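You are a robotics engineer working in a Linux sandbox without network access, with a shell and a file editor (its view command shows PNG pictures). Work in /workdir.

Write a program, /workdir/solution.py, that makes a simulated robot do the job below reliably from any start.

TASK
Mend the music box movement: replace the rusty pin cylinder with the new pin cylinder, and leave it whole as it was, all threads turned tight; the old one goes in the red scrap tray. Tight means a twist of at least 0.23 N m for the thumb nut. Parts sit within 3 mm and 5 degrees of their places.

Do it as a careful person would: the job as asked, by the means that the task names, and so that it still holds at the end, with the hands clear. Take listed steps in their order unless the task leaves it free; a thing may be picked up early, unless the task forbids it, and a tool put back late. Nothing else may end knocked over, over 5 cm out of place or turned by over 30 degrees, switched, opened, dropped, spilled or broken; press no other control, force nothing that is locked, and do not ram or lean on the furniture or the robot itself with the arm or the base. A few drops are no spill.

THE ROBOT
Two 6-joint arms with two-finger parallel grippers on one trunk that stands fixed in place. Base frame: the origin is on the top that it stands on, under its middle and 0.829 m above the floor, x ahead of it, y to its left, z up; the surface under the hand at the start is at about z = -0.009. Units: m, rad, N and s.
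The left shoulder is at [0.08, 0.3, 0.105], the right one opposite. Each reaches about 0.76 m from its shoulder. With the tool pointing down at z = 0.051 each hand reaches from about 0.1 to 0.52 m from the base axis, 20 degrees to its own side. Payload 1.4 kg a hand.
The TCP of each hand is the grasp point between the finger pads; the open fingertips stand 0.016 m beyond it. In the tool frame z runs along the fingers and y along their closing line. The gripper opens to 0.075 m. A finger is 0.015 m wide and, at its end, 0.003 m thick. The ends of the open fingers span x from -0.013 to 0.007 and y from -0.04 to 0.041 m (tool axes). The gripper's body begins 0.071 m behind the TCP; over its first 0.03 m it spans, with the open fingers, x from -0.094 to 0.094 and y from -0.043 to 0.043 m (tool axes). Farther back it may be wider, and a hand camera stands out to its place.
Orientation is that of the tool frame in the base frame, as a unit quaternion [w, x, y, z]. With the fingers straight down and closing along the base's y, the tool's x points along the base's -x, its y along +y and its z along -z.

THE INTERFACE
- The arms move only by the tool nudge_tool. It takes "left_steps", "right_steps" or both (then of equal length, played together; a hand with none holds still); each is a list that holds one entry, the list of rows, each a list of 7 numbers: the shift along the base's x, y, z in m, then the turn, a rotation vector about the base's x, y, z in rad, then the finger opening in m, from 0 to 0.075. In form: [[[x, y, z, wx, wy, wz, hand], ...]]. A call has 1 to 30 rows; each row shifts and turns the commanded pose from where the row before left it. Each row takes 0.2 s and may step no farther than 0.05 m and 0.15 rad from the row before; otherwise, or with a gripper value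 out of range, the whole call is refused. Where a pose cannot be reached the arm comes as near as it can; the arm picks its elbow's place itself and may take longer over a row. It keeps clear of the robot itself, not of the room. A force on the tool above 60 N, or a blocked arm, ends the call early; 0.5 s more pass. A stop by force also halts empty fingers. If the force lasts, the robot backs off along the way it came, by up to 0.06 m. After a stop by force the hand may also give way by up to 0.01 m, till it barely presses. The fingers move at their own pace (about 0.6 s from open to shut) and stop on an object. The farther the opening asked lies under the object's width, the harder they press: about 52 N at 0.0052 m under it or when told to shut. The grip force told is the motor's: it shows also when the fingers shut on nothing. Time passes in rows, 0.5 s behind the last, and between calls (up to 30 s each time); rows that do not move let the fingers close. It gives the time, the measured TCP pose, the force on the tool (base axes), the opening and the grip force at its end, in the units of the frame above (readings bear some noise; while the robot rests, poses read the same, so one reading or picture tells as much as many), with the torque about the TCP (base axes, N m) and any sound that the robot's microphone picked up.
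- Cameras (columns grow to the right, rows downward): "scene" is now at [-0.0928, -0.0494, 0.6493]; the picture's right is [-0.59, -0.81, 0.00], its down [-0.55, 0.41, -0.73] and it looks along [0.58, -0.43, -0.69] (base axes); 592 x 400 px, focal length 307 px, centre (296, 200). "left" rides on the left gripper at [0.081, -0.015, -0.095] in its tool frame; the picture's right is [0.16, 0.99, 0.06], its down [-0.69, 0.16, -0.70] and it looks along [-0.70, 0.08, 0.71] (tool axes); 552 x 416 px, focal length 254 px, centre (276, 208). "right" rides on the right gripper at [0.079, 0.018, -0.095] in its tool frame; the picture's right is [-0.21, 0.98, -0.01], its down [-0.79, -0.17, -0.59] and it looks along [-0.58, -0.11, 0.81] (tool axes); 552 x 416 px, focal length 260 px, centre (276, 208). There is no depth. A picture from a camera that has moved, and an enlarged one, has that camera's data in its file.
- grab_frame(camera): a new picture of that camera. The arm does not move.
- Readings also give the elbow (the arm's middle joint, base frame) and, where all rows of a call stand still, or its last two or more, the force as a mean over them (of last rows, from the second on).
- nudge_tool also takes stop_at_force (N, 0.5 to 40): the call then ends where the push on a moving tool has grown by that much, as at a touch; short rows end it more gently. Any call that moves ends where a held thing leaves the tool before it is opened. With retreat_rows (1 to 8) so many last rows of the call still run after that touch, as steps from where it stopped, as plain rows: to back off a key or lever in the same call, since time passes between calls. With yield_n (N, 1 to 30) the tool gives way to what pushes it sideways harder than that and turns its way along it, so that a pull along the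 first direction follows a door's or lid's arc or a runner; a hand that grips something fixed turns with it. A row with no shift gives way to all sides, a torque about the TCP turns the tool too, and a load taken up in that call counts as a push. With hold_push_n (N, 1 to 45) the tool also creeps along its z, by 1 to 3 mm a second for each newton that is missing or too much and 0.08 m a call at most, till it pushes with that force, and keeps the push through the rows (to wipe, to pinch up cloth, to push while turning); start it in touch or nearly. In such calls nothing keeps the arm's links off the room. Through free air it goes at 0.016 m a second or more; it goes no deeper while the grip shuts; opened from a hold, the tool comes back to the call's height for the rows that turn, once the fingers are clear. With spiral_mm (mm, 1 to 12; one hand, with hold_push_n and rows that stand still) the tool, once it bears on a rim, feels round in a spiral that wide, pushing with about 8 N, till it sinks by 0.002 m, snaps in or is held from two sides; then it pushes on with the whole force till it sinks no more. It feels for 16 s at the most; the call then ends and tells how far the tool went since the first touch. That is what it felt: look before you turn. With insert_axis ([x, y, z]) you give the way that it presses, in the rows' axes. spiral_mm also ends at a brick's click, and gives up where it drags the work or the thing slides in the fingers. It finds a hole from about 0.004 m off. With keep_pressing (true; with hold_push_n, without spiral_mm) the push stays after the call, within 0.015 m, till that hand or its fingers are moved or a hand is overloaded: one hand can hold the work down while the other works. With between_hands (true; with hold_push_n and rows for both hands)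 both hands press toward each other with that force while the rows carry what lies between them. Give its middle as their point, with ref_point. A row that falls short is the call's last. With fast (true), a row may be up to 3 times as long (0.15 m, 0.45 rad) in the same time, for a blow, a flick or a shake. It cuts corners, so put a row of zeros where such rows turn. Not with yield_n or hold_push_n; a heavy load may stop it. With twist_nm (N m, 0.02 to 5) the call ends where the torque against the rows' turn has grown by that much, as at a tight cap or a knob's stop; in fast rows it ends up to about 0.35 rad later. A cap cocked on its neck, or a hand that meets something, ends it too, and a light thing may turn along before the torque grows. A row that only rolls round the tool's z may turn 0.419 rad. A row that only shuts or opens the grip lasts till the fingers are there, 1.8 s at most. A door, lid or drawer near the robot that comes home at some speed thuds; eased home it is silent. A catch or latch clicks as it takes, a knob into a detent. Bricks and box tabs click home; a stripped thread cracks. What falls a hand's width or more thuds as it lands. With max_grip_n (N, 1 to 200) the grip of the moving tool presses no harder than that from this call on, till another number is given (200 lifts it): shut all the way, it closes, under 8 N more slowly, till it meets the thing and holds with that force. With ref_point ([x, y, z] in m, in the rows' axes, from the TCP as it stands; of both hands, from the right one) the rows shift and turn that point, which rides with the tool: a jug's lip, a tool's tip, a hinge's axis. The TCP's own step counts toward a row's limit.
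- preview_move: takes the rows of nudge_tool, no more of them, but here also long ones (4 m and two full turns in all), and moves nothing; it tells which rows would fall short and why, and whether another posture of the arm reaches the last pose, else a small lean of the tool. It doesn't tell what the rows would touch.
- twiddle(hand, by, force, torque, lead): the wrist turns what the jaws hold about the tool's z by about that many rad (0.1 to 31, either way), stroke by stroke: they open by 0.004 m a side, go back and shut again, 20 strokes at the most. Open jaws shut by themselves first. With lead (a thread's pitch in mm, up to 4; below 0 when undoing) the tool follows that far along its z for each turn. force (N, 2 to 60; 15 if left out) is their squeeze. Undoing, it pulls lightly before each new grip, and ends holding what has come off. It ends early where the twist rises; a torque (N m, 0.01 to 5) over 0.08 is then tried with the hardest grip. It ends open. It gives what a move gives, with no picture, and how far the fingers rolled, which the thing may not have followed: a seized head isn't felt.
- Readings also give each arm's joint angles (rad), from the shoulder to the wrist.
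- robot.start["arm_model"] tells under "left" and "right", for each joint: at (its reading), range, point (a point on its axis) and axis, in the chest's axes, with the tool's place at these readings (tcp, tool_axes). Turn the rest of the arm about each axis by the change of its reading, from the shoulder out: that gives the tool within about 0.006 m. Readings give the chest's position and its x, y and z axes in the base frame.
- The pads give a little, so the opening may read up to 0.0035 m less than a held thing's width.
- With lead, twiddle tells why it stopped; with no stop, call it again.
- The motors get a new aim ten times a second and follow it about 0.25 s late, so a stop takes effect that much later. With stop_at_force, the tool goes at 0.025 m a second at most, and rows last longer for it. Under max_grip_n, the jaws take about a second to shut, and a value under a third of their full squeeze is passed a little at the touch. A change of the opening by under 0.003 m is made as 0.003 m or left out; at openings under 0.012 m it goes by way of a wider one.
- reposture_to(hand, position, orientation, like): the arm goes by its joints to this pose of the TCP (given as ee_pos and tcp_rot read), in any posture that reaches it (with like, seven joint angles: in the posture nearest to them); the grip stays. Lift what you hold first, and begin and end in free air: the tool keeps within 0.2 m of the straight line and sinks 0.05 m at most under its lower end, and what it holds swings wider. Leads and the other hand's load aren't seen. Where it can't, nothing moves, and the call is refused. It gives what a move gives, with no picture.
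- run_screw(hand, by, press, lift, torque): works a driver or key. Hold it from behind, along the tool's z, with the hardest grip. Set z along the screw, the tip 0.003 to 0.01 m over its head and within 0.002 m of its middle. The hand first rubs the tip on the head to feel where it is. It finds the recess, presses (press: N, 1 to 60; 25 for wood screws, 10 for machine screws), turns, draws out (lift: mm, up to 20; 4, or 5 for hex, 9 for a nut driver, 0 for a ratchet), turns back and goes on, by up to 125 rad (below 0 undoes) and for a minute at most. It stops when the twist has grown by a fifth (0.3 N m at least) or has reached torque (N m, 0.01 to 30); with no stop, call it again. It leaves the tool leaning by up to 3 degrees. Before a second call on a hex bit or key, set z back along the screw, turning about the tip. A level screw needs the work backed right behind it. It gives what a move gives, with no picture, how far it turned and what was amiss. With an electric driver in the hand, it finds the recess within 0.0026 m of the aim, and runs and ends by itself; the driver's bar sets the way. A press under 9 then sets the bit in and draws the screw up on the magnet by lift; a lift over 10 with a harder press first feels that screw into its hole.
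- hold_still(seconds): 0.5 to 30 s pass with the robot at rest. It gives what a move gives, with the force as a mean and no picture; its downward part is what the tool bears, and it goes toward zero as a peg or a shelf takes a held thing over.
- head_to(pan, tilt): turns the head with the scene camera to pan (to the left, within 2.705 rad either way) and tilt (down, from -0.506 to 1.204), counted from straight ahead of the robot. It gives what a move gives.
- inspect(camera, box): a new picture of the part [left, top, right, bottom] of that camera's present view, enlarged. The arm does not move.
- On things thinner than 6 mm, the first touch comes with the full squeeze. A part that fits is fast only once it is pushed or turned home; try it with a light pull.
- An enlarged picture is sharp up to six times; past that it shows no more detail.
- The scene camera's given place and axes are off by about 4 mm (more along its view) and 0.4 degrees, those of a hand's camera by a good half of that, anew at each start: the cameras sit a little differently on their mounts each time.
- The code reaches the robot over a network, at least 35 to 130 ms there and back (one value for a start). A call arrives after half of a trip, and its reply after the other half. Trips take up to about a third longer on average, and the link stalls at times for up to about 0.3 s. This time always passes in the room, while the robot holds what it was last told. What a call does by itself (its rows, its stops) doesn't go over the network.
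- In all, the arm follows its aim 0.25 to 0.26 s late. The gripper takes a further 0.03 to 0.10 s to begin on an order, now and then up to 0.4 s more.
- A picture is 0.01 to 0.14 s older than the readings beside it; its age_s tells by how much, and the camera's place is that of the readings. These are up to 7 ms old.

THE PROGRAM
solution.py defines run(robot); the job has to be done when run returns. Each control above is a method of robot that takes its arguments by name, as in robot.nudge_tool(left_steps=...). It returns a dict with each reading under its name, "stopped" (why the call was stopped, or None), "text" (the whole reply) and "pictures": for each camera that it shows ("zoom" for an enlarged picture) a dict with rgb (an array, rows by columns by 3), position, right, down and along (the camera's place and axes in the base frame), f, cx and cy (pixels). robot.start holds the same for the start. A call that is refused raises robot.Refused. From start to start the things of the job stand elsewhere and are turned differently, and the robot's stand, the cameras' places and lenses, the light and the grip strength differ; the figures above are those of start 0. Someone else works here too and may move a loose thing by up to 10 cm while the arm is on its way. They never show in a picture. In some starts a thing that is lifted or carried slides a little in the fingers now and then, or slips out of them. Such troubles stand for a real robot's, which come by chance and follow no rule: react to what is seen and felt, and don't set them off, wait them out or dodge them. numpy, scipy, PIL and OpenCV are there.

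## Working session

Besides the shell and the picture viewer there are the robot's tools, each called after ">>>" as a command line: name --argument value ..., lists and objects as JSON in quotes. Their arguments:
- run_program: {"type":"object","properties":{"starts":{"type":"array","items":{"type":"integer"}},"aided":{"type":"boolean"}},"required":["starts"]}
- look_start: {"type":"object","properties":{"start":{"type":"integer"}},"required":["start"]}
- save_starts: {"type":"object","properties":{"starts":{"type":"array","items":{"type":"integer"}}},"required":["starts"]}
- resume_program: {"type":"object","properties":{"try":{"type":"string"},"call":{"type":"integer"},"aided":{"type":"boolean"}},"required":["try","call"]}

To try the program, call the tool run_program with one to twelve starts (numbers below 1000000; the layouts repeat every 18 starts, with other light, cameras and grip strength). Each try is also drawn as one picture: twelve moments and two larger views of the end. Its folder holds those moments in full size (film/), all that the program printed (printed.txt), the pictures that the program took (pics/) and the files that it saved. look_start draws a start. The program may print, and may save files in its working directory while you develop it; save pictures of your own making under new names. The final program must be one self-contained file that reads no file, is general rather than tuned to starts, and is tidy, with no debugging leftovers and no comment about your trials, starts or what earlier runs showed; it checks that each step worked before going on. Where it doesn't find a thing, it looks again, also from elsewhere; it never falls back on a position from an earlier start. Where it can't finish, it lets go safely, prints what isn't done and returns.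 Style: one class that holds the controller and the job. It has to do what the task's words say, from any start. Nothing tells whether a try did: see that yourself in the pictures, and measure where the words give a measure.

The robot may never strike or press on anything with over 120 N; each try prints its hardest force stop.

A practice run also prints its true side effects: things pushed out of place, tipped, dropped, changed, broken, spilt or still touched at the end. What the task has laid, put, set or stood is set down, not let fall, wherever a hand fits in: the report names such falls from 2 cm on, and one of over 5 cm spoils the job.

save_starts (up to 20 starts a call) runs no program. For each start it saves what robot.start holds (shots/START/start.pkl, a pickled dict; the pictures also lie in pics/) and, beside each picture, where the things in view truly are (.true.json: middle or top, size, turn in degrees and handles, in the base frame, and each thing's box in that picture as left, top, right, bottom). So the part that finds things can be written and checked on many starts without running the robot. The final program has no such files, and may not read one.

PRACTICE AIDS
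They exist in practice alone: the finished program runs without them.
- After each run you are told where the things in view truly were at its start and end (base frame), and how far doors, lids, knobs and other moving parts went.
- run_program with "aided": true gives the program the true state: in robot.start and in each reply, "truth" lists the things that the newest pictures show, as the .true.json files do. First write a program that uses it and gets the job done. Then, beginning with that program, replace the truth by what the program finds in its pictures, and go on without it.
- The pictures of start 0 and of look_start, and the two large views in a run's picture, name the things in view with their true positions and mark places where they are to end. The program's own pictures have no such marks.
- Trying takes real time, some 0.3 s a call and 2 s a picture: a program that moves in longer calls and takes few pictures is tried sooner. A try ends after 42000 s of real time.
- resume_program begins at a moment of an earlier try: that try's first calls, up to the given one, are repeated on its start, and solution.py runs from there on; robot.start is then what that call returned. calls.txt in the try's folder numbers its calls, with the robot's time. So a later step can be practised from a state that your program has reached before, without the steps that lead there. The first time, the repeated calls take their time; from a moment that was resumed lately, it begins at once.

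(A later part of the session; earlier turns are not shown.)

```bash
cd /workdir && cat src/a_geom.py src/b_parts.py
```

```text
from contextlib import suppress
from itertools import groupby
from types import SimpleNamespace

import cv2
import numpy as np
from scipy.spatial import KDTree
from scipy.spatial.transform import Rotation

MM = 0.001
UP = np.array([0.0, 0.0, 1.0])
TONES = np.float32([[0.33, 1.2, 0.4], [0.34, -1.2, 0.4], [0.33, 0, -0.8]])  # rgb to grey, red-green, yellow-blue


# ---------------------------------------------------------------- poses

def turn(vector):
    return Rotation.from_rotvec(vector).as_matrix()


def turn_of(matrix):
    return Rotation.from_matrix(matrix[:3, :3]).as_rotvec()


def pose(place=(0, 0, 0), axes=None):
    out = np.eye(4)
    out[:3, 3] = place
    if axes is not None:
        out[:3, :3] = axes[:3, :3]
    return out


def flat(place, yaw):
    return pose(place, turn(yaw * UP))


def inverse(frame):
    return pose(-frame[:3, :3].T @ frame[:3, 3], frame[:3, :3].T)


def carry(frame, points):
    return np.asarray(points, float) @ frame[:3, :3].T + frame[:3, 3]


def shifted(frame, shift, spin=(0, 0, 0)):
    return pose(frame[:3, 3] + shift, turn(spin) @ frame[:3, :3])


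def between(start, end):
    """Shift and rotation vector, in base axes, that lead from one pose to the other."""
    return np.r_[end[:3, 3] - start[:3, 3], turn_of(end[:3, :3] @ start[:3, :3].T)]


def yaw_of(frame):
    """Heading of a frame, taken from its y axis."""
    return np.arctan2(-frame[0, 1], frame[1, 1])


def wrap(angle, period=2 * np.pi):
    return (angle + period / 2) % period - period / 2


def second(pair):
    return pair[1]


def length(vector):
    return np.linalg.norm(vector, axis=-1)


def unit(vector):
    return vector / np.maximum(length(vector)[..., None], 1e-12)


# ---------------------------------------------------------------- shapes

def prism(*rings):
    """Convex solid through rings of corners (mm): its planes, and its edges with their two faces' normals."""
    rings = np.asarray(rings, float) * MM
    nexts, count = np.roll(rings, -1, 1), rings.shape[1]
    cap = np.tile(np.cross(rings[0], nexts[0]).sum(0), (1, count, 1))
    normals = unit(np.vstack([cap, np.cross(nexts[1:] - rings[:-1], rings[1:] - nexts[:-1]), cap]))
    on = np.vstack([rings[:1], (rings[1:] + nexts[1:] + rings[:-1] + nexts[:-1]) / 4, rings[-1:]])
    normals *= np.sign(np.sum(normals * (on - rings.mean((0, 1))), 2))[..., None]
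    around = np.stack([rings, nexts, normals[:-1], normals[1:]], 2)
    upward = np.stack([rings[:-1], rings[1:], normals[1:-1], np.roll(normals[1:-1], 1, 1)], 2)
    faces = slice(count - 1, 1 - count)
    return {"normals": normals.reshape(-1, 3)[faces], "offsets": np.sum(normals * on, 2).ravel()[faces],
            "edges": np.vstack([around, upward]).reshape(-1, 4, 3), "corners": rings.reshape(-1, 3)}


def oblong(x0, x1, y0, y1, z):
    return [(x0, y0, z), (x1, y0, z), (x1, y1, z), (x0, y1, z)]


def box(x0, x1, y0, y1, z0, z1):
    return prism(oblong(x0, x1, y0, y1, z0), oblong(x0, x1, y0, y1, z1))


def open_box(x, y, height, wall):
    """A floor and four walls that reach x and y from the origin."""
    return [box(-x, x, -y, y, 0, wall), *[box(s * x, s * (x - wall), -y, y, 0, height) for s in (-1, 1)],
            *[box(-x, x, s * y, s * (y - wall), 0, height) for s in (-1, 1)]]


def rounded_box(x0, x1, y0, y1, z0, z1, radius):
    quarter = np.linspace(0, np.pi / 2, 4)
    angles = np.concatenate([quarter + k * np.pi / 2 for k in (2, 3, 0, 1)])
    rings = []
    for z, lifts in ((z0 + radius, quarter - np.pi / 2), (z1 - radius, quarter)):
        middles = np.repeat(oblong(x0 + radius, x1 - radius, y0 + radius, y1 - radius, z), 4, 0)
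        for lift in 0.9 * lifts:
            rings.append(middles + radius * np.c_[np.cos(lift) * np.cos(angles), np.cos(lift) * np.sin(angles),
                                                  np.full(16, np.sin(lift))])
    return prism(*rings)


def circle(a, b, radius, level):
    count = 48 if radius > 8 else 20
    angles = np.arange(count) * 2 * np.pi / count
    radius = radius * (1 + (np.pi / count) ** 2 / 3)
    return np.c_[a + radius * np.cos(angles), b + radius * np.sin(angles), np.full(count, level)]


def post(x, y, radius, z0, z1):
    return prism(circle(x, y, radius, z0), circle(x, y, radius, z1))


def roller(x, z, radius, y0, y1):
    return prism(circle(x, z, radius, y0)[:, [0, 2, 1]], circle(x, z, radius, y1)[:, [0, 2, 1]])


def scaled(shape, scale):
    return [{"normals": s["normals"], "offsets": s["offsets"] * scale, "corners": s["corners"] * scale,
             "edges": s["edges"] * np.array([scale, scale, 1, 1])[:, None]} for s in shape]


def placed(shape, frame):
    """A shape moved to a pose."""
    axes = frame[:3, :3].T
    return [{"normals": s["normals"] @ axes, "offsets": s["offsets"] + s["normals"] @ axes @ frame[:3, 3],
             "edges": s["edges"] @ axes + np.outer([1, 1, 0, 0], frame[:3, 3]), "corners": carry(frame, s["corners"])}
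            for s in shape]


def lattice(x, y, step=0.005):
    """Level points within x and y of the origin."""
    return np.mgrid[-x:x + 1e-6:step, -y:y + 1e-6:step, :1].reshape(3, -1).T


def corners(shape, frame):
    return carry(frame, np.concatenate([solid["corners"] for solid in shape]))


def skin(shape, spacing=0.005):
    """Points spread along the edges of a shape."""
    ends = np.concatenate([solid["edges"][:, :2] for solid in shape])
    points = np.concatenate([np.linspace(a, b, 2 + int(length(b - a) / spacing)) for a, b in ends])
    return points[np.unique(np.round(points / (0.6 * spacing)), axis=0, return_index=True)[1]]


def clearance(points, bodies):
    """How near each set of points comes to the bodies, whose solids count as boxes."""
    gap = np.full(points.shape[:-2], 1.0)
    for shape, frame in bodies:
        local = carry(inverse(frame), points)
        for solid in shape:
            outside = np.maximum(solid["corners"].min(0) - local, local - solid["corners"].max(0))
            gap = np.minimum(gap, (length(np.maximum(outside, 0)) + np.minimum(outside.max(-1), 0)).min(-1))
    return gap


def hidden(points, eye, bodies):
    """Which points lie behind any of the bodies, each a (shape, pose), as seen from the eye."""
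    out = np.zeros(len(points), bool)
    for shape, frame in bodies:
        back = inverse(frame)
        start = carry(back, points)
        rays = unit(carry(back, eye) - start)
        for solid in shape:
            middle = solid["corners"].mean(0)
            reach = length(solid["corners"] - middle).max()
            near = np.flatnonzero(~out & (length(np.cross(middle - start, rays)) < reach))
            room = solid["offsets"] - 0.03 * MM - start[near] @ solid["normals"].T
            rate = rays[near] @ solid["normals"].T + 1e-12
            enter = np.where(rate < 0, room / rate, 0).max(1, initial=0)
            out[near] = enter < np.where(rate > 0, room / rate, np.inf).min(1, initial=np.inf)
    return out


# ---------------------------------------------------------------- pictures

def make_view(picture, camera=None):
    if camera is None:
        camera = pose(picture["position"], Rotation.from_matrix(
            np.c_[picture["right"], picture["down"], picture["along"]]).as_matrix())
    rgb = np.asarray(picture["rgb"], np.uint8)
    tones = cv2.GaussianBlur(rgb.astype(np.float32), (0, 0), 0.7) @ TONES
    return {"rgb": rgb, "tones": tones, "camera": camera, "f": picture["f"],
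            "centre": np.array([picture["cx"] - 0.5, picture["cy"] - 0.5]), "size": np.array(rgb.shape[1::-1])}


def project(view, points):
    local = carry(inverse(view["camera"]), points)
    return view["centre"] + view["f"] * local[..., :2] / np.maximum(local[..., 2:], 0.01)


def on_level(view, pixels, height):
    """Where the rays of these pixels meet a level plane."""
    flat_rays = (np.asarray(pixels, float) - view["centre"]) / view["f"]
    rays = np.concatenate([flat_rays, np.ones_like(flat_rays[..., :1])], -1) @ view["camera"][:3, :3].T
    eye = view["camera"][:3, 3]
    return eye + rays * (height - eye[2]) / np.minimum(rays[..., 2:], -0.02)


def within(view, pixels, margin=3):
    return np.all((pixels > margin) & (pixels < view["size"] - 1 - margin), -1)


def shown(view, points, bodies):
    """Which points lie in the picture, and not behind any of the bodies."""
    inside = within(view, project(view, points))
    inside[inside] = ~hidden(points[inside], view["camera"][:3, 3], bodies)
    return inside


def pick(image, pixels):
    pixels = np.float32(pixels)
    rows = pixels.reshape(len(pixels), -1, 2)
    got = cv2.remap(image, rows[..., 0], rows[..., 1], cv2.INTER_LINEAR, borderMode=cv2.BORDER_REPLICATE)
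    return got.reshape(pixels.shape[:-1] + image.shape[2:])


def outline(view, shape, frame, others=(), spacing=4):
    """Points along the edges of a shape that the view shows, and the edges' directions, in the shape's axes."""
    edges = np.concatenate([solid["edges"] for solid in shape])
    eye = carry(inverse(frame), view["camera"][:3, 3])
    facing = np.sum(edges[:, 2:] * (eye - edges[:, :1]), 2) > 0
    sharp = np.sum(edges[:, 2] * edges[:, 3], 1) < 0.7
    keep = (facing[:, 0] ^ facing[:, 1]) | (sharp & facing[:, 0])
    ends = project(view, carry(frame, edges[:, :2]))
    spans = np.minimum(length(ends[:, 1] - ends[:, 0]), 1500) * keep
    total = np.cumsum(spans)
    marks = np.arange(spacing / 2, total[-1], spacing)
    index = np.searchsorted(total, marks)
    along = edges[index, 1] - edges[index, 0]
    share = ((total[index] - marks) / spans[index])[:, None]
    points = edges[index, 1] - along * share
    proud = points + 0.02 * MM * (edges[index, 2] + edges[index, 3])
    keep = shown(view, carry(frame, proud), [(shape, frame), *others])
    outline.last = (index[keep], share[keep])  # DEV
    return points[keep], unit(along[keep])


def across(view, points, directions):
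    """Pixels of edge points, and the edges' normals in the picture."""
    pixels = project(view, points)
    along = unit(project(view, points + 0.1 * MM * directions) - pixels)
    return pixels, np.c_[-along[:, 1], along[:, 0]]


def traced(view, shape, frame, others):
    points, directions = outline(view, shape, frame, others)
    return across(view, carry(frame, points), directions @ frame[:3, :3].T)


def nearest_edges(view, pixels, normals, reach):
    """For each edge point, the distance along its normal to the likeliest edge, and that edge's weight."""
    steps = np.arange(-np.ceil(reach) - 2, np.ceil(reach) + 3)
    line = pixels[:, None] + steps[:, None] * normals[:, None]
    side = 1.5 * np.c_[-normals[:, 1], normals[:, 0]][:, None]
    profile = sum(pick(view["tones"], line + k * side) for k in (-1, 0, 1)) / 3
    slope = length(profile[:, 2:] - profile[:, :-2])
    before, here, after = slope[:, :-2], slope[:, 1:-1], slope[:, 2:]
    contrast = here / (profile[:, 2:-2, 0] + 40)
    strength = contrast ** 2 / (contrast ** 2 + 0.1 ** 2) * ((here >= before) & (here > after))
    best = np.argmax(strength * (1 + contrast) * np.exp(-(steps[2:-2] / reach) ** 2), 1)
    at = np.arange(len(best)), best
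    fine = (before[at] - after[at]) / np.minimum(2 * (before[at] + after[at] - 2 * here[at]), -1e-6)
    return steps[2:-2][best] + np.clip(fine, -0.5, 0.5), strength[at]


def fit(views, shape, guess, leeway, others=(), reaches=(8, 5, 3, 2), start=None):
    """Moves a shape till its edges lie on the pictures' edges.

    leeway: how far the guess may be off along and about each base axis.
    Returns the pose and the share of the outline that the pictures bear out.
    """
    frame, stiff, support = guess if start is None else start, np.diag(1 / np.square(leeway)), 0.0
    for reach in reaches:
        matches = []
        for view in views:
            points, directions = outline(view, shape, frame, others)
            if len(points) >= 8:
                pixels, normals = across(view, carry(frame, points), directions @ frame[:3, :3].T)
                offset, weight = nearest_edges(view, pixels, normals, reach)
                matches.append((view, points, pixels + offset[:, None] * normals, normals, weight))
        if not matches:
            return frame, 0.0
        for _ in range(5):
            matrix, pull, borne = stiff.copy(), stiff @ between(frame, guess), []
            for view, points, targets, normals, weight in matches:
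                world = carry(frame, points)
                local = carry(inverse(view["camera"]), world)
                miss = np.sum((targets - project(view, world)) * normals, 1)
                slope = np.c_[normals, -np.sum(normals * local[:, :2], 1) / local[:, 2]]
                slope = slope * view["f"] / local[:, 2:] @ view["camera"][:3, :3].T
                rows = np.c_[slope, np.cross(world - frame[:3, 3], slope)]
                trust = 0.2 * weight / (1 + (miss / (0.4 * reach)) ** 2) ** 2
                matrix += rows.T @ (rows * trust[:, None])
                pull += rows.T @ (trust * miss)
                borne.append(weight * np.exp(-(miss / 1.5) ** 2))
            step = np.linalg.solve(matrix, pull)
            frame = shifted(frame, step[:3], step[3:])
        support = float(np.concatenate(borne).mean())
    return frame, support


def edge_maps(view):
    """For eight directions, how clearly an edge runs across each (half-size picture)."""
    if "maps" not in view:
        tones = view["tones"]
        gx, gy = (cv2.Sobel(tones, -1, k, 1 - k) / (4 * (tones[..., :1] + 40)) for k in (1, 0))
        xx, xy, yy = (cv2.pyrDown(np.sum(a * b, 2)) for a, b in ((gx, gx), (gx, gy), (gy, gy)))
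        view["maps"] = []
        for angle in np.arange(8) * np.pi / 8:
            c, s = np.float32([np.cos(2 * angle), np.sin(2 * angle)])
            clear = np.maximum((xx - yy) * c + 2 * xy * s, 0) / (xx + yy + 1e-9)
            strength = clear ** 3 * (xx + yy) / (xx + yy + 0.08 ** 2)
            view["maps"].append(cv2.GaussianBlur(strength, (0, 0), 0.7))
    return view["maps"]


def cells(pixels, normals):
    """The edge map, the row and the column of each edge point."""
    return np.int32(np.round(np.arctan2(normals[:, 1], normals[:, 0]) * 8 / np.pi)) % 8, *np.int32(pixels.T[::-1] / 2 + 0.5)


def best_shifts(view, pixels, normals, radius, count):
    """The shifts in the picture that lay most of the edge points on edges: (score, shift) pairs."""
    r = max(1, int(radius / 2))
    maps = [cv2.copyMakeBorder(m, r, r, r, r, cv2.BORDER_CONSTANT, value=0.1) for m in edge_maps(view)]
    votes = np.zeros((2 * r + 1, 2 * r + 1), np.float32)
    for k, v, u in zip(*cells(pixels, normals)):
        votes += maps[k][v:v + 2 * r + 1, u:u + 2 * r + 1]
    found = []
    for _ in range(count):
        _, score, _, at = cv2.minMaxLoc(votes)
        found.append((score / len(pixels), 2.0 * (np.array(at) - r)))
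        cv2.circle(votes, at, 3, 0, -1)
    return found


def search(view, shape, guesses, radius, others=(), count=3, level=True):
    """The best starting poses within radius (m) of the guesses, shifted on the level or across the view."""
    found = []
    for guess in guesses:
        points, directions = outline(view, shape, guess, others, 5)
        if len(points) < 8:
            continue
        world = carry(guess, points)
        middle = world.mean(0)
        per_pixel = carry(inverse(view["camera"]), middle)[2] / view["f"]
        pixels, normals = across(view, world, directions @ guess[:3, :3].T)
        for score, shift in best_shifts(view, pixels, normals, min(radius / per_pixel, 400), count):
            if level:
                move = on_level(view, project(view, middle) + shift, middle[2]) - middle
            else:
                move = view["camera"][:3, :2] @ shift * per_pixel
            found.append((score, shifted(guess, move)))
    return [frame for _, frame in sorted(found, key=lambda pair: -pair[0])[:count]]


def best_fit(view, shape, starts, leeway, others, guess=None):
    """Fits from each start, and refines the best. Without a guess, each start is its own."""
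    fits = [(*fit([view], shape, s if guess is None else guess, leeway, others, (8, 5, 3), s), s) for s in starts]
    if not fits:
        return guess, 0.0
    found, _, start = max(fits, key=second)
    return fit([view], shape, start if guess is None else guess, leeway, others, (5, 3, 2), found)


def discount(view, known, screens):
    """Marks the edges of known bodies in a view, so that they do not count for anything else."""
    maps = np.array(edge_maps(view))
    marks = np.zeros(maps.shape, np.uint8)
    for shape, frame in known:
        for k, v, u in zip(*cells(*traced(view, shape, frame, screens))):
            cv2.circle(marks[k], (int(u), int(v)), round(1 + view["f"] / 350), 1, -1)
    view["known"] = marks + np.roll(marks, 1, 0) + np.roll(marks, -1, 0) > 0
    view["maps"] = np.where(view["known"], np.minimum(maps, 0.2), maps)


def own_support(view, shape, frame, screens):
    """The share of a shape's outline that a view bears out apart from the marked edges."""
    pixels, normals = traced(view, shape, frame, screens)
    new = ~view["known"][cells(pixels, normals)]
    if new.sum() < 8:
        return 0.0
    offset, weight = nearest_edges(view, pixels[new], normals[new], 2)
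    whole = len(outline({**view, "centre": view["centre"] + 2000, "size": view["size"] + 4000}, shape, frame)[0])
    return np.sum(weight * np.exp(-(offset / 1.5) ** 2)) / max(new.sum(), 0.5 * whole)


def standing_out(view, shape, middle, yaws, known, grounds, count=4):
    """Level poses round the middle at which something of this shape differs from the grounds, the best first.

    known: bodies to pass over. grounds: for each kind of ground, points that mostly show it.
    """
    step, reach = 0.002, 90
    grid = np.moveaxis(np.mgrid[-reach:reach + 1, -reach:reach + 1, :1], 0, -1)[:, :, 0] * step + middle
    points = grid + shape[0]["corners"].mean(0) * UP
    tints = np.log(np.float32(view["rgb"]) + 20) @ (TONES * np.float32([0.4, 1, 1]))
    odd = np.ones(grid.shape[:2])
    for ground in grounds:
        ground = ground[shown(view, ground, known)]
        if len(ground) > 5:
            tint = np.median(pick(tints, project(view, ground)), 0)
            odd = np.minimum(odd, np.maximum(length(pick(tints, project(view, points)) - tint) / 0.2 - 0.8, 0))
    odd[~shown(view, points.reshape(-1, 3), known).reshape(odd.shape)] = 0.25
    top = pick(view["rgb"], project(view, points))  # DEV
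    scores = []
    for yaw in yaws:
        plan = np.zeros((91, 91))
        for solid in shape:
            rim = np.int32(np.round(carry(flat(0, yaw), solid["corners"])[:, 1::-1] / step) + 45)
            cv2.fillConvexPoly(plan, cv2.convexHull(rim), 1)
        ring = cv2.dilate(plan, np.ones((9, 9))) - cv2.dilate(plan, np.ones((3, 3)))
        scores.append(cv2.filter2D(odd, -1, plan / plan.sum() - 0.7 * ring / ring.sum()))
    best, found = np.max(scores, 0), []
    while len(found) < count and best.max() > 0.4:
        column, row = cv2.minMaxLoc(best)[3]
        standing_out.scores = ([] if not found else standing_out.scores) + [round(float(best.max()), 2)]; standing_out.maps = top, odd  # DEV
        found.append(flat(grid[row, column], yaws[np.argmax([score[row, column] for score in scores])]))
        cv2.circle(best, (column, row), 14, 0, -1)
    return found


def green(rgb):
    red, leaf, blue = np.moveaxis(np.float32(rgb), -1, 0)
    return (leaf > 1.04 * red) & (leaf > 0.92 * blue) & (blue > 0.4 * leaf)


def patches(view, mask, height):
    """The mask's patches laid on a level plane: pose, width and length of the oblong round each, and its area."""
    mask = cv2.morphologyEx(np.uint8(mask), cv2.MORPH_OPEN, np.ones((2, 2)))
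    found = []
    for contour in cv2.findContours(mask, cv2.RETR_EXTERNAL, cv2.CHAIN_APPROX_SIMPLE)[0]:
        if cv2.arcLength(contour, True) > 80:
            hull = cv2.convexHull(np.float32(on_level(view, contour[:, 0], height)[:, :2]))
            middle, size, angle = cv2.minAreaRect(hull)
            yaw = wrap(np.radians(angle) + (size[0] > size[1]) * np.pi / 2, np.pi)
            found.append((flat((*middle, height), yaw), *sorted(size), cv2.contourArea(hull)))
    return found


# ---------------------------------------------------------------- the parts, in mm at their nominal size
# The movement's axes: origin on its underside midway between the studs, x away from the comb, y away from the key.

SIDES = (-1, 1)
MOVEMENT = [
    rounded_box(-55.35, 44.9, -81.2, 81.2, 0.4, 18.9, 3.35), box(-47.5, 39.9, -73.9, 73.9, 21.1, 21.2),  # base
    box(-41.9, -29.15, -27.1, 31, 21.2, 33.7), box(-29.15, -9.5, -27.1, 31, 32.5, 33.7),  # comb
    *[post(-35.25, y, 2.75, 33.7, 34.3) for y in (-15.3, 19)], post(27.3, -26, 11, 21.2, 34),  # screws, spring drum
    *[solid for s in SIDES for solid in (
        post(0, 63 * s, 6.65, 21.2, 46.2),  # pillar and stud
        prism(*[circle(0, 63 * s, r, z) for r, z in ((2.85, 46.2), (2.85, 60.8), (1.95, 62.35))]),
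        box(-8.35, 26.6, 40.4 * s, 49.6 * s, 21.2, 39.6), box(-8.3, 8.3, 51.35 * s, 55.2 * s, 21.2, 45.9),  # bearing
        box(-8.35, -3.45, 40.4 * s, 49.6 * s, 39.6, 45.9), box(3.45, 26.6, 40.4 * s, 49.6 * s, 39.6, 45.9))]]
KEEPER = [
    box(17.15, 28.5, -39.3, 39.3, 0, 4.2), post(22.85, 0, 5.5, 4.2, 19.2),
    *[solid for s in SIDES for solid in (
        box(-10.45, 10.45, 39.3 * s, 72.45 * s, 0, 4.2), box(10.45, 28.5, 39.3 * s, 50.4 * s, 0, 4.2),
        post(0, 63 * s, 3.7, 3, 4.21))]]
CYLINDER = [roller(0, 0, 11.4, -30.45, 33.3), roller(0, 0, 13.5, -35.5, -30.45), roller(0, 0, 2.8, -50, 50)]
NUT = [post(0, 0, 11.95, -9.55, 0), post(0, 0, 6.5, -12.5, -9.55), post(0, 0, 3.1, -12.51, 0.01)]
BOARD = [
    box(-100, 100, -190.5, 190.5, -7.5, -0.5), box(-93.6, 93.6, -184.2, 184.2, -0.1, 0),  # plank, green mat
    *[solid for s in SIDES for solid in (  # the new cylinder's cradle
        box(39.5, 56.6, -119.4 + 39.2 * s, -119.4 + 48.6 * s, 0, 19.3),
        box(39.5, 44.7, -119.4 + 39.2 * s, -119.4 + 48.6 * s, 19.3, 26.3),
        box(51.4, 56.6, -119.4 + 39.2 * s, -119.4 + 48.6 * s, 19.3, 26.3),
        box(39.5, 56.6, -119.4 + 51.1 * s, -119.4 + 55.2 * s, 0, 26.4))]]
KEY = [box(5, 43, -110, -81, 0, 24)]
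AROUND = [box(135, 400, -400, 400, 0, 100), *[box(-120, 135, 250 * s, 400 * s, 0, 50) for s in SIDES]]  # other things
CAMERA = [box(5, 100, -43, 43, -125, -71)]
TIPS = np.array([-1.5, 0, 16]) * MM  # the middle of the fingertips in the tool's axes
WRIST = np.array([-46, 0, -165]) * MM  # where the wrist's axes meet


def part(**measures):
    return SimpleNamespace(**{name: np.multiply(value, MM) for name, value in measures.items()})


def fingers(opening, ends_only=False):
    """The fingers, and the gripper's body, in the tool's axes."""
    half, solids = opening / 2 / MM, []
    for s in SIDES:
        rings = [oblong(x0, x1, s * (half + y0), s * (half + y1), z) for x0, x1, y0, y1, z in (
            (-6.8, 4.8, 0, 3, 16), (-30.3, 5.4, 0.7, 7.5, -11.2), (-46.6, 5.4, 2, 15.3, -30), (-55, 6, 2, 32, -71))]
        tip, middle, root = (prism(a, b) for a, b in zip(rings, rings[1:]))
        solids += [{**tip, "edges": tip["edges"][np.r_[0:4, 8:12]]}, {**middle, "edges": middle["edges"][8:]}]
        solids += [] if ends_only else [root]
    return solids + ([] if ends_only else [box(-80, 5, -50, 50, -110, -68)])


def hand_down(yaw):
    return turn(yaw * UP) @ np.diag([-1.0, 1.0, -1.0])
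```

```bash
cd /workdir && cat src/c_job.py
```

```text
# ---------------------------------------------------------------- the job

NUTS = ("key side nut", "far side nut")
CYLINDERS = ("rusty cylinder", "new cylinder")
SHAPES = {"board": BOARD, "movement": MOVEMENT, "keeper": KEEPER,
          **dict.fromkeys(NUTS, NUT), **dict.fromkeys(CYLINDERS, CYLINDER)}
# seat: a part's place in the movement; loose: how far over that it rests unscrewed; way_in: the heights through which
# it is lowered; end: how far from its middle it bears; handle: the middle of what the fingers hold; width: how wide
# that is; deep: how far past it the fingertips go.
PARTS = {
    "keeper": part(seat=(0, 0, 46.4), loose=0, way_in=(21, 8, -3), end=63, handle=(22.85, 0, 12.7), width=11, deep=4.5),
    **{name: part(seat=(0, 63 * s, 63.3), loose=5.75, way_in=(17, 2.5), end=0, handle=(0, 0, -4.8), width=23.9, deep=3.2)
       for name, s in zip(NUTS, SIDES)},
    **{name: part(seat=(0, 0, 42.4), loose=0, way_in=(11, -3), end=45, handle=(0, 0, 0), width=22.8, deep=5.5)
       for name in CYLINDERS}}
# How a fallen part may lie: its turn about its own x and y.
TUMBLES = {"keeper": [(0, 0), (0, 0.4), (0, -0.4), (0.25, 0), (-0.25, 0), (0, 0.9), (0, -0.9), (0, np.pi / 2)],
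           **dict.fromkeys(NUTS, [(0, tilt) for tilt in np.linspace(0, np.pi, 7)]),
           **dict.fromkeys(CYLINDERS, [(tilt, 0) for tilt in np.linspace(-0.72, 0.72, 7)])}
CRADLE = np.array([48.2, -119.3, 22.2]) * MM
PITCH = 1 * MM / (2 * np.pi)  # the threads' rise for each radian
TIGHT, TWIST = 0.28, 0.44  # N m over the twist of a free nut: the least that is taken as tight, and what is tried for
ROLL = 2.04  # how far the wrist is rolled either way
LEAN = 0.72  # how far the hand leans to right a fallen part
CLEAR = 0.112  # the hand's height over the mat on its ways
SEEN = 0.5  # the share of an outline that a picture has to bear out
PLAY = np.array([5, 11, 0, -14, 10, 11, 9]) * 1e-3  # how far friction lets each joint trail (rad)
STIFFNESS = np.array([80, 80, 80, 80, 40, 10, 10])  # of each joint (N m / rad)
DOUBT = np.array([1, 1, 0, 1, 4, 4, 4, 1, 1, 1])  # how far each joint, and the arm's foot along x, y, z, may read wrong
REST = np.zeros(6)


def rise(height):
    return np.r_[height * UP, 0, 0, 0]


def divided(step, most):
    """A step in equal parts, each so many plain rows long at most."""
    count = 1 + int(max(length(step[:3]) / 0.0495, length(step[3:]) / 0.1495) / most)
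    return [step / count] * count


def error_effects(jacobian):
    """The tool's shift and turn for an error in each of the doubtful readings."""
    return np.c_[jacobian, np.eye(6, 3)] * DOUBT


class Repair:
    def __init__(self, robot):
        self.robot = robot
        self.arms = {side: SimpleNamespace(side=side, model=robot.start["arm_model"][side], offsets=0 * DOUBT, push=0,
                                           lens=make_view(robot.start["pictures"][side]), opening=0.06, ready=False)
                     for side in ("right", "left")}
        self.arm = self.arms["right"]
        self.take(robot.start)
        for arm in self.arms.values():
            arm.aim, arm.home = arm.read, shifted(arm.read, (-0.08, 0, 0.02))
            arm.mount = arm.given_mount = inverse(arm.read) @ arm.lens["camera"]
        self.scene = make_view(robot.start["pictures"]["scene"])
        self.things = {}  # name: what holds it, and its pose there
        self.blocked = []  # poses that the hand did not get to
        self.twists = {}  # what each nut was tightened with
        self.scale, self.mat, self.tray = 1.0, 0.004, None

    # ------------------------------------------------------------ the arms

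    def take(self, reply):
        self.reply = reply
        for side, arm in self.arms.items():
            axes = Rotation.from_quat(np.roll(reply[side + "_tcp_rot"], -1)).as_matrix()
            arm.read = pose(reply[side + "_ee_pos"], axes)
            arm.jacobian = self.chain(arm.model, reply[side + "_joint angles"])[1]

    def reading(self, name):
        return self.reply[f"{self.arm.side}_{name}"]

    def chain(self, model, angles):
        """The tool's pose at these joint angles, and its shift and turn for a turn of each joint."""
        frame, axes, points = pose(self.reply["chest position"]), [], []
        turns = turn(np.subtract(angles, model["at"])[:, None] * model["axis"])
        for axis, point, spin in zip(model["axis"], model["point"], turns):
            axes.append(frame[:3, :3] @ axis)
            points.append(carry(frame, point))
            frame = frame @ pose(point - spin @ point, spin)
        tool = frame @ pose(model["tcp"], np.transpose(model["tool_axes"]))
        return tool, np.c_[np.cross(axes, tool[:3, 3] - points), axes].T

    def outward(self, frame):
        return frame[:2, 3] - self.arm.model["point"][0][:2]

    def bearing(self, frame):
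        """The heading at which the wrist has as much room to roll either way."""
        return np.arctan2(*self.outward(frame)[::-1])

    def error(self, jacobian):
        """The shift and turn from the pose as read to the true one, in a posture with this jacobian."""
        return np.reshape(error_effects(jacobian) @ self.arm.offsets, (2, 3))

    def believe(self, hand):
        """Takes this as the hand's true pose."""
        change = np.linalg.pinv(error_effects(self.arm.jacobian)) @ between(self.frame("hand"), hand)
        self.arm.offsets = self.arm.offsets + change

    def heading(self, frame):
        return self.bearing(frame) + wrap(yaw_of(frame) - self.bearing(frame))

    def roll(self, frame):
        return self.heading(frame) - self.bearing(frame @ pose(WRIST))

    def posture(self, frame):
        """With the hand truly at this pose: what the arm reads, its jacobian, and whether it gets there."""
        model = self.arm.model
        limits = 0.99 * np.transpose(model["range"])
        angles = np.array([self.bearing(frame @ pose(WRIST)), *model["at"][1:6], -self.roll(frame)])
        for _ in range(10):
            angles = np.clip(angles, *limits)
            tool, jacobian = self.chain(model, angles)
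            read = shifted(frame, *-self.error(jacobian))
            miss = between(tool, read)
            if length(miss) < 0.001:
                return read, jacobian, length(self.outward(read)) > 0.165
            angles = angles + np.clip(np.linalg.pinv(jacobian) @ miss, -0.5, 0.5)
        return read, jacobian, False

    def as_read(self, frame):
        return self.posture(frame)[0]

    def reaches(self, frame):
        read, _, reached = self.posture(frame)
        return reached and abs(self.roll(read)) < ROLL + 0.02

    def feasible(self, frame):
        """The pose with the wrist rolled no farther than it goes, and leant outward as far as the arm needs."""
        roll = self.roll(self.as_read(frame))
        frame = shifted(frame, 0, (np.clip(roll, -ROLL, ROLL) - roll) * UP)
        if length(self.outward(frame)) < 0.3:
            return frame
        axis = np.cross([*unit(self.outward(frame)), 0], UP)
        return next(filter(self.reaches, (shifted(frame, 0, a * axis) for a in np.arange(0, 0.7, 0.04))), frame)

    # ------------------------------------------------------------ moving

    def command(self, aim, push):
        """The pose to ask for, so that the soft joints press the hand down with that force at its aim."""
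        if not push:
            return aim
        jacobian = self.posture(aim)[1]
        return shifted(aim, *np.split(-push * jacobian @ (jacobian[2] / STIFFNESS), 2))

    def play(self, rows, **options):
        """Runs rows, each a step of the hand, a new opening of the fingers or a new push. Tells why they stopped."""
        arm, steps = self.arm, []
        aim, opening, push = arm.aim, arm.opening, arm.push
        command = self.command(aim, push)
        for row in rows:
            if np.isscalar(row):
                opening = row
            elif isinstance(row, dict):
                push = row["push"]
            else:
                aim = shifted(aim, row[:3], row[3:])
            before, command = command, self.command(aim, push)
            for step in divided(between(before, command), 3 if options.get("fast") else 1):
                steps.append([*map(float, step.round(9)), float(opening)])
        self.take(self.robot.nudge_tool(**{arm.side + "_steps": [steps]}, **options))
        astray = self.reply["stopped"] or "out of reach" in self.reply["text"]
        arm.aim, arm.opening, arm.push = (arm.read, opening, 0) if astray else (aim, opening, push)
        for name in self.held():
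            if self.reading("opening") < 0.5 * PARTS[name].width:
                self.note(name, self.frame(name), "room")
                raise LookupError(f"the {name} slipped out of the fingers")
        return self.reply["stopped"]

    def way(self, *goals, pace=0.03):
        """Rows that lead the hand through these poses."""
        aims, start = [self.arm.aim], self.frame("aim")
        for end in goals:
            roll = self.heading(end) - self.heading(start)
            shift, lean = np.split(between(shifted(start, 0, roll * UP), end), 2)
            count = int(np.ceil(max(1, length(shift) / pace, (abs(roll) + length(lean)) / (10 * pace))))
            for share in np.arange(1, count + 1) / count:
                frame = shifted(shifted(start, share * shift, share * roll * UP), 0, share * lean)
                aims.append(self.as_read(self.feasible(frame)))
            start = end
        return [step for a, b in zip(aims, aims[1:]) for step in divided(between(a, b), 2.2)]

    def quiver(self, frame, first=2.2, count=10):
        """Rows of a fading to and fro at this pose, which frees the joints from their friction."""
        swings = np.r_[0, np.linspace(first, 0.8, count) * (-1) ** np.arange(count, 0, -1), 0]
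        return list(np.outer(np.diff(swings), self.posture(frame)[1] @ PLAY))

    def go(self, *goals, pace=0.03):
        rows = self.way(*goals, pace=pace)
        while rows and not self.play(rows[:30], fast=True):
            del rows[:30]

    def above(self, frame):
        return shifted(frame, max(self.mat + CLEAR - frame[2, 3], 0) * UP)

    def travel(self, goal):
        """Up, across and down to a pose in free air. What the hand misses by, beyond friction, is an error in its aim."""
        self.go(self.above(self.frame("hand")), self.above(goal), goal)
        miss = self.ease()[:3]
        if length(self.reading("ft_force")) < 10:
            self.arm.aim = shifted(self.arm.aim, miss - np.clip(miss, -0.007, 0.007))

    def ease(self):
        """A row that takes all push and twist off the hand."""
        return between(self.arm.aim, self.arm.read)

    def settle(self, goal, tolerance=1.3 * MM):
        """Brings the hand to rest at a pose. Unless something is in the way, the miss shows where it really aims."""
        for _ in range(3):
            self.play(self.way(goal) + self.quiver(goal), fast=True)
            miss = self.ease()
            self.log('settle', miss[:3] * 1000, np.degrees(miss[3:]), 'F%.1f' % length(self.reading("ft_force")))  # DEV
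            if length(self.reading("ft_force")) > 4 and length(miss[:3]) > 0.003:
                return
            self.arm.aim = shifted(self.arm.aim, np.clip(0.6 * miss[:3], -0.003, 0.003), 0.5 * miss[3:])
            if length(between(self.frame("hand"), goal)[:3] * [1, 1, 0.5]) < tolerance:
                return

    def glide(self, height):
        """Straight up or down, slowly, and quivering so that the hand keeps to the line."""
        goal = shifted(self.frame("aim"), height * UP)
        rows = self.way(goal, pace=max(0.002, abs(height) / 25)) + [REST] * 2
        self.play(np.add(rows, self.quiver(goal, 1.0, len(rows) - 1)), fast=True)

    def hover(self, frame):
        """Takes the hand over a place, or as near to that as suits the arm."""
        outward = self.outward(frame)
        frame = shifted(frame, [*unit(outward) * np.clip(length(outward), 0.2, 0.43) - outward, 0])
        self.travel(pose((*frame[:2, 3], self.mat + CLEAR), hand_down(self.bearing(frame))))

    def use(self, side):
        """Goes on with that arm. At first it learns how its camera sits and how far its joints read wrong."""
        if self.arm.side != side and self.arm.ready:
            self.travel(self.arm.home)
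        self.arm = self.arms[side]
        if not self.arm.ready:
            self.hover(self.frame("movement"))
            self.calibrate()
            self.overlook()
            self.arm.ready = True

    # ------------------------------------------------------------ where things are

    @staticmethod
    def need(result, trouble):
        if not result:
            raise RuntimeError(trouble)
        return result

    def frame(self, name):
        if name == "room":
            return np.eye(4)
        if name in ("hand", "aim"):
            return shifted(self.arm.read if name == "hand" else self.arm.aim, *self.error(self.arm.jacobian))
        holder, local = self.things[name]
        return self.frame(holder) @ local

    def holder(self, name):
        return self.things[name][0]

    def held(self):
        return [name for name in self.things if self.holder(name) == "hand"]

    def note(self, name, frame, holder=None):
        holder = holder or self.holder(name)
        self.things[name] = holder, inverse(self.frame(holder)) @ frame

    def shape(self, name):
        return self.tray if name == "tray" else scaled(SHAPES[name], self.scale)

    def seat(self, name, height=0.0):
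        return self.frame("movement") @ pose(PARTS[name].seat * self.scale + height * UP)

    def level(self, name):
        """A part's pose, taken as level unless it clearly leans."""
        frame = self.frame(name)
        return frame if frame[2, 2] < 0.99 and self.holder(name) == "room" else flat(frame[:3, 3], yaw_of(frame))

    def stance(self, name, spin=(0, 0, 0)):
        """The pose of a part that is turned like this and rests on the ground at the origin."""
        frame = pose(axes=turn(spin))
        return shifted(frame, -corners(self.shape(name), frame)[:, 2].min() * UP)

    def height(self, name):
        """How far a part is over its seat."""
        return self.frame(name)[2, 3] - self.seat(name)[2, 3]

    def misfit(self, name, target):
        """Shift and turn from a part to a target, without the turn of a round part about its own axis."""
        frame = self.frame(name)
        miss = between(frame, target)
        if name != "keeper":
            axis = 2 if name in NUTS else 1
            miss[3:] = np.cross(frame[:3, axis], target[:3, axis])
        return miss

    def bodies(self, *but):
        return [(self.shape(name), self.frame(name)) for name in self.things if name not in but]

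    def screens(self, name):
        """What may hide a thing."""
        return self.bodies(name, "board", "tray") + [(fingers(self.reading("opening")), self.frame("hand"))]

    def obstacles(self, *but):
        return self.bodies("board", *but) + [(self.shape("board")[2:] + AROUND, self.frame("board")),
                                             (scaled(KEY, self.scale), self.frame("movement"))]

    # ------------------------------------------------------------ seeing

    def look(self, points=None, margin=0.008, scene=False):
        """A new picture, enlarged to these points."""
        arm = self.arm
        lens = self.scene if scene else {**arm.lens, "camera": self.frame("hand") @ arm.mount}
        pixels = np.array([[0, 0], lens["size"]])
        if points is not None:
            around = np.reshape(points, (-1, 1, 3)) + margin * np.array(oblong(-1, 1, -1, 1, 0))
            pixels = np.clip(project(lens, around.reshape(-1, 3)), *pixels)
        size = np.round(lens["size"] * np.clip(np.max(np.ptp(pixels, axis=0) / lens["size"]), 1 / 6, 1))
        corner = np.clip(np.round((pixels.max(0) + pixels.min(0) - size) / 2), 0, lens["size"] - size)
        reply = self.robot.inspect(camera="scene" if scene else arm.side, box=[int(v) for v in (*corner, *corner + size)])
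        view = make_view(reply["pictures"]["zoom"])
        if not scene:
            arm.read = view["camera"] @ inverse(arm.given_mount)
            view["camera"] = self.frame("hand") @ arm.mount
        return view

    def face(self, point):
        x, y, z = point - self.scene["camera"][:3, 3]
        self.take(self.robot.head_to(pan=float(np.arctan2(y, x)), tilt=float(min(np.arctan2(-z, np.hypot(x, y)), 1.2))))
        self.take(self.robot.hold_still(seconds=0.5))
        self.scene = make_view(self.robot.grab_frame(camera="scene")["pictures"]["scene"])

    def calibrate(self):
        """Finds the camera's place on the hand from how it sees the fingers."""
        shape = fingers(self.reading("opening"), True)
        view = {**self.look(corners(shape, self.frame("hand")), 0.004), "camera": self.arm.given_mount}
        starts = search(view, shape, [np.eye(4)], 0.008, level=False)
        found, support = best_fit(view, shape, starts, [0.003] * 3 + [1e-5] * 3, (), np.eye(4))
        self.log('calib', found[:3, 3] * 1000, round(support, 2))  # DEV
        if support > 0.4:
            self.arm.mount = inverse(found) @ self.arm.given_mount

    def match(self, view, name, leeway):
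        """The pose near the known one at which the view shows a thing best, and how well it shows there."""
        shape, known = self.shape(name), self.frame(name)
        ray = unit(known[:3, 3] - view["camera"][:3, 3])
        found, support = known, 0.0
        for share in (1, 0.4, 0.25):
            spins = np.linspace(-1, 1, 5 + 2 * int(share * leeway[5] / 0.08)) if leeway[5] > 0.04 else [0]
            self.note(name, found)
            others, starts = self.screens(name), [found]
            for depth in np.arange(-2, 3) * share * leeway[2]:
                guesses = [shifted(found, depth * ray, share * spin * leeway[5] * UP) for spin in spins]
                starts += search(view, shape, guesses, 3 * share * leeway[0], others, 2, False)
            found, support = max((found, support), best_fit(view, shape, starts, leeway, others, known), key=second)
            if not 0.3 < support < SEEN + 0.12:
                break
        self.note(name, known)
        d = between(known, found); self.log(name[:8], d[:3] * 1000, np.degrees(d[3:]), 'S%.2f' % support + '*' * (share < 1), 'hand', (inverse(self.frame("hand")) @ found)[:3, 3] * 1000)  # DEV
        return found, support

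    def sight(self, shift=0.004, lean=0.015):
        """Looks at the movement. It stands level, so what differs in height and lean is the arm's error.

        When an arm sees it for the first time, all that differs is taken as that arm's error.
        """
        view = self.look(corners(self.shape("movement"), self.frame("movement")), 2.5 * shift)
        found, support = self.match(view, "movement", np.repeat([shift, lean], 3))
        if support < SEEN + 0.15:
            wider = self.match(view, "movement", [0.012, 0.012, shift, 2 * lean, 2 * lean, 0.4])
            found, support = max((found, support), wider, key=second)
        if support < SEEN + 0.06:
            return None
        if self.arm.ready:
            self.note("movement", flat((*found[:2, 3], self.mat), yaw_of(found)))
        self.believe(self.frame("movement") @ inverse(found) @ self.frame("hand"))
        view["camera"] = self.frame("hand") @ self.arm.mount
        return view

    def overlook(self):
        """Looks at the movement from above. If it is gone from there, the head's camera looks for it."""
        for _ in range(3):
            self.hover(self.frame("movement") @ pose((-0.02, 0, 0)))
            view = self.sight(0.008, 0.02 if self.arm.ready else 0.06)
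            if view:
                return view
            self.travel(self.arm.home)
            self.find_movement()
        raise RuntimeError("the hand's camera does not show the movement")

    def measure(self, name, view=None, shift=0.002, lean=0.002, yaw=0.02):
        """Corrects a part's pose from a picture. Tells how well it showed, or 0 if it did not."""
        own = view is None
        view = view or self.look(corners(self.shape(name), self.frame(name)), 0.004 + 3 * shift)
        leeway = [shift, shift, min(shift, 0.003), lean, lean, 0.001 if name in NUTS else yaw]
        found, support = self.match(view, name, leeway)
        if support < SEEN:
            return 0.0
        if own and self.holder(name) == "movement":
            slide = between(self.frame(name), found)[:3] * [1, 1, 0]
            self.note("movement", shifted(self.frame("movement"), slide))
        self.note(name, found)
        return support

    # ------------------------------------------------------------ finding

    def find_mat(self):
        for side in (-0.15, 0.25, -0.5):
            self.face(np.array([0.33, side, 0]))
            mats = [patch for patch in patches(self.scene, green(cv2.blur(self.scene["rgb"], (3, 3))), self.mat)
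                    if 0.1 < patch[1] < 0.3 and 0.15 < patch[2] < 0.6 and length(patch[0][:2, 3]) < 0.65]
            if mats:
                return max(mats, key=lambda patch: patch[3])[0]
        raise RuntimeError("the repair board is not in sight")

    def find_movement(self):
        """Finds the movement on the mat with the head's camera, and its size from the height that it seems to have."""
        mat, shape = self.find_mat(), self.shape("movement")
        for name in self.things:
            if self.holder(name) == "movement":
                shape = shape + placed(self.shape(name), self.things[name][1])
        leeway = [0.02, 0.02, 0.03, 0.005, 0.005, 0.1]
        spots = [mat @ pose((x, y, 0)) for x in (-0.05, 0.05) for y in np.arange(-2, 3) * 0.1]
        for yaws in (np.arange(-3, 4) * 0.1, np.arange(63) * 0.1):
            view = self.look(carry(mat, oblong(-0.13, 0.2, -0.26, 0.26, 0)), scene=True)
            starts = search(view, shape, [spot @ flat(0, yaw) for spot in spots for yaw in yaws], 0.06, count=6)
            found, support = best_fit(view, shape, starts, leeway, ())
            self.log('scene movement', found[:3, 3] * 1000, round(support, 2))  # DEV
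            view = self.look(corners(shape, found), 0.015, scene=True)
            eye = view["camera"][:3, 3]
            guesses = [shifted(found, share * (found[:3, 3] - eye)) for share in (-0.03, -0.015, 0, 0.015, 0.03)]
            found, support = best_fit(view, shape, search(view, shape, guesses, 0.01, level=False), leeway, ())
            self.log('scene movement', found[:3, 3] * 1000, round(support, 2))  # DEV
            if support > SEEN:
                share = (eye[2] - self.mat) / (eye[2] - found[2, 3])
                self.note("movement", flat(eye + share * (found[:3, 3] - eye), yaw_of(found)), "room")
                return share
        raise RuntimeError("the movement is not in sight")

    def find_board(self):
        mat, shape, others = self.find_mat(), self.shape("board"), self.bodies("board")
        for yaws in (np.arange(-3, 4) * 0.015, np.arange(-30, 31) * 0.02):
            view = self.look(carry(mat, oblong(-0.13, 0.15, -0.26, 0.26, 0)), scene=True)
            guesses = [mat @ flat(0, end + yaw) @ pose((0, y, 0))
                       for y in (-0.06, -0.02, 0.02, 0.06) for end in (0, np.pi) for yaw in yaws]
            starts = search(view, shape, guesses, 0.03, others, 6)
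            found, support = best_fit(view, shape, starts, [0.01, 0.01, 0.002, 0.005, 0.005, 0.03], others)
            self.log('scene board', found[:3, 3] * 1000, np.degrees([yaw_of(found)]), round(support, 2))  # DEV
            if support > SEEN:
                break
        self.need(support > 0.6 * SEEN, "the repair board's edges are not in sight")
        self.note("board", flat((*found[:2, 3], self.mat), yaw_of(found)), "room")
        return view

    def spot_tray(self, view):
        """Looks for a red patch of the tray's size. How red it shows depends on the camera, so several hues are tried."""
        hue, saturation, _ = cv2.split(cv2.cvtColor(np.float32(cv2.blur(view["rgb"], (3, 3))), cv2.COLOR_RGB2HSV))
        trays = [(frame, width, span) for limit in range(-4, 24, 3)
                 for frame, width, span, area in patches(view, ((hue + 30) % 360 < limit + 30) & (saturation > 0.4),
                                                         self.mat + 0.014)
                 if 0.055 < width < 0.098 and 0.11 < span < 0.175 and area > 0.88 * width * span
                 and length(frame[:2, 3] - self.frame("board")[:2, 3]) < 0.28
                 and length(frame[:2, 3] - self.frame("movement")[:2, 3]) > 0.07]
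        self.log('tray', len(trays), [np.r_[t[0][:2, 3] * 1000, np.degrees(yaw_of(t[0])), t[1] * 1000, t[2] * 1000] for t in trays[len(trays) // 2:][:1]])  # DEV
        if trays:
            frame, width, span = trays[len(trays) // 2]
            self.tray = open_box(width / 2 / MM, span / 2 / MM, 17, 3)
            self.note("tray", flat((*frame[:2, 3], self.mat), yaw_of(frame)), "room")
        return bool(trays)

    def lookouts(self, name):
        """Hovers where a thing was seen last, then over the board and round it."""
        spots = [self.frame(name)] if name in self.things else []
        spots += [self.frame("board") @ pose((x, y, 0)) for x, y in (
            (-0.03, -0.11), (0.06, -0.11), (-0.06, 0.08), (0.04, 0.08), (-0.02, -0.2), (-0.13, 0), (0, 0.2))]
        for spot in spots:
            self.hover(spot)
            yield spot

    def find_tray(self):
        for _ in self.lookouts("tray"):
            if self.spot_tray(self.look()) or self.spot_tray(self.look(self.frame("board")[:3, 3], 0.25, scene=True)):
                return
        raise RuntimeError("the scrap tray is not in sight")

    def survey(self):
        for name in ("keeper", "rusty cylinder", *NUTS):
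            self.things[name] = "movement", pose(PARTS[name].seat)
        self.scale *= self.find_movement()
        for name in ("keeper", "rusty cylinder", *NUTS):
            self.note(name, self.seat(name))
        self.spot_tray(self.find_board())
        self.note("new cylinder", self.frame("board") @ pose(CRADLE * self.scale), "room")
```

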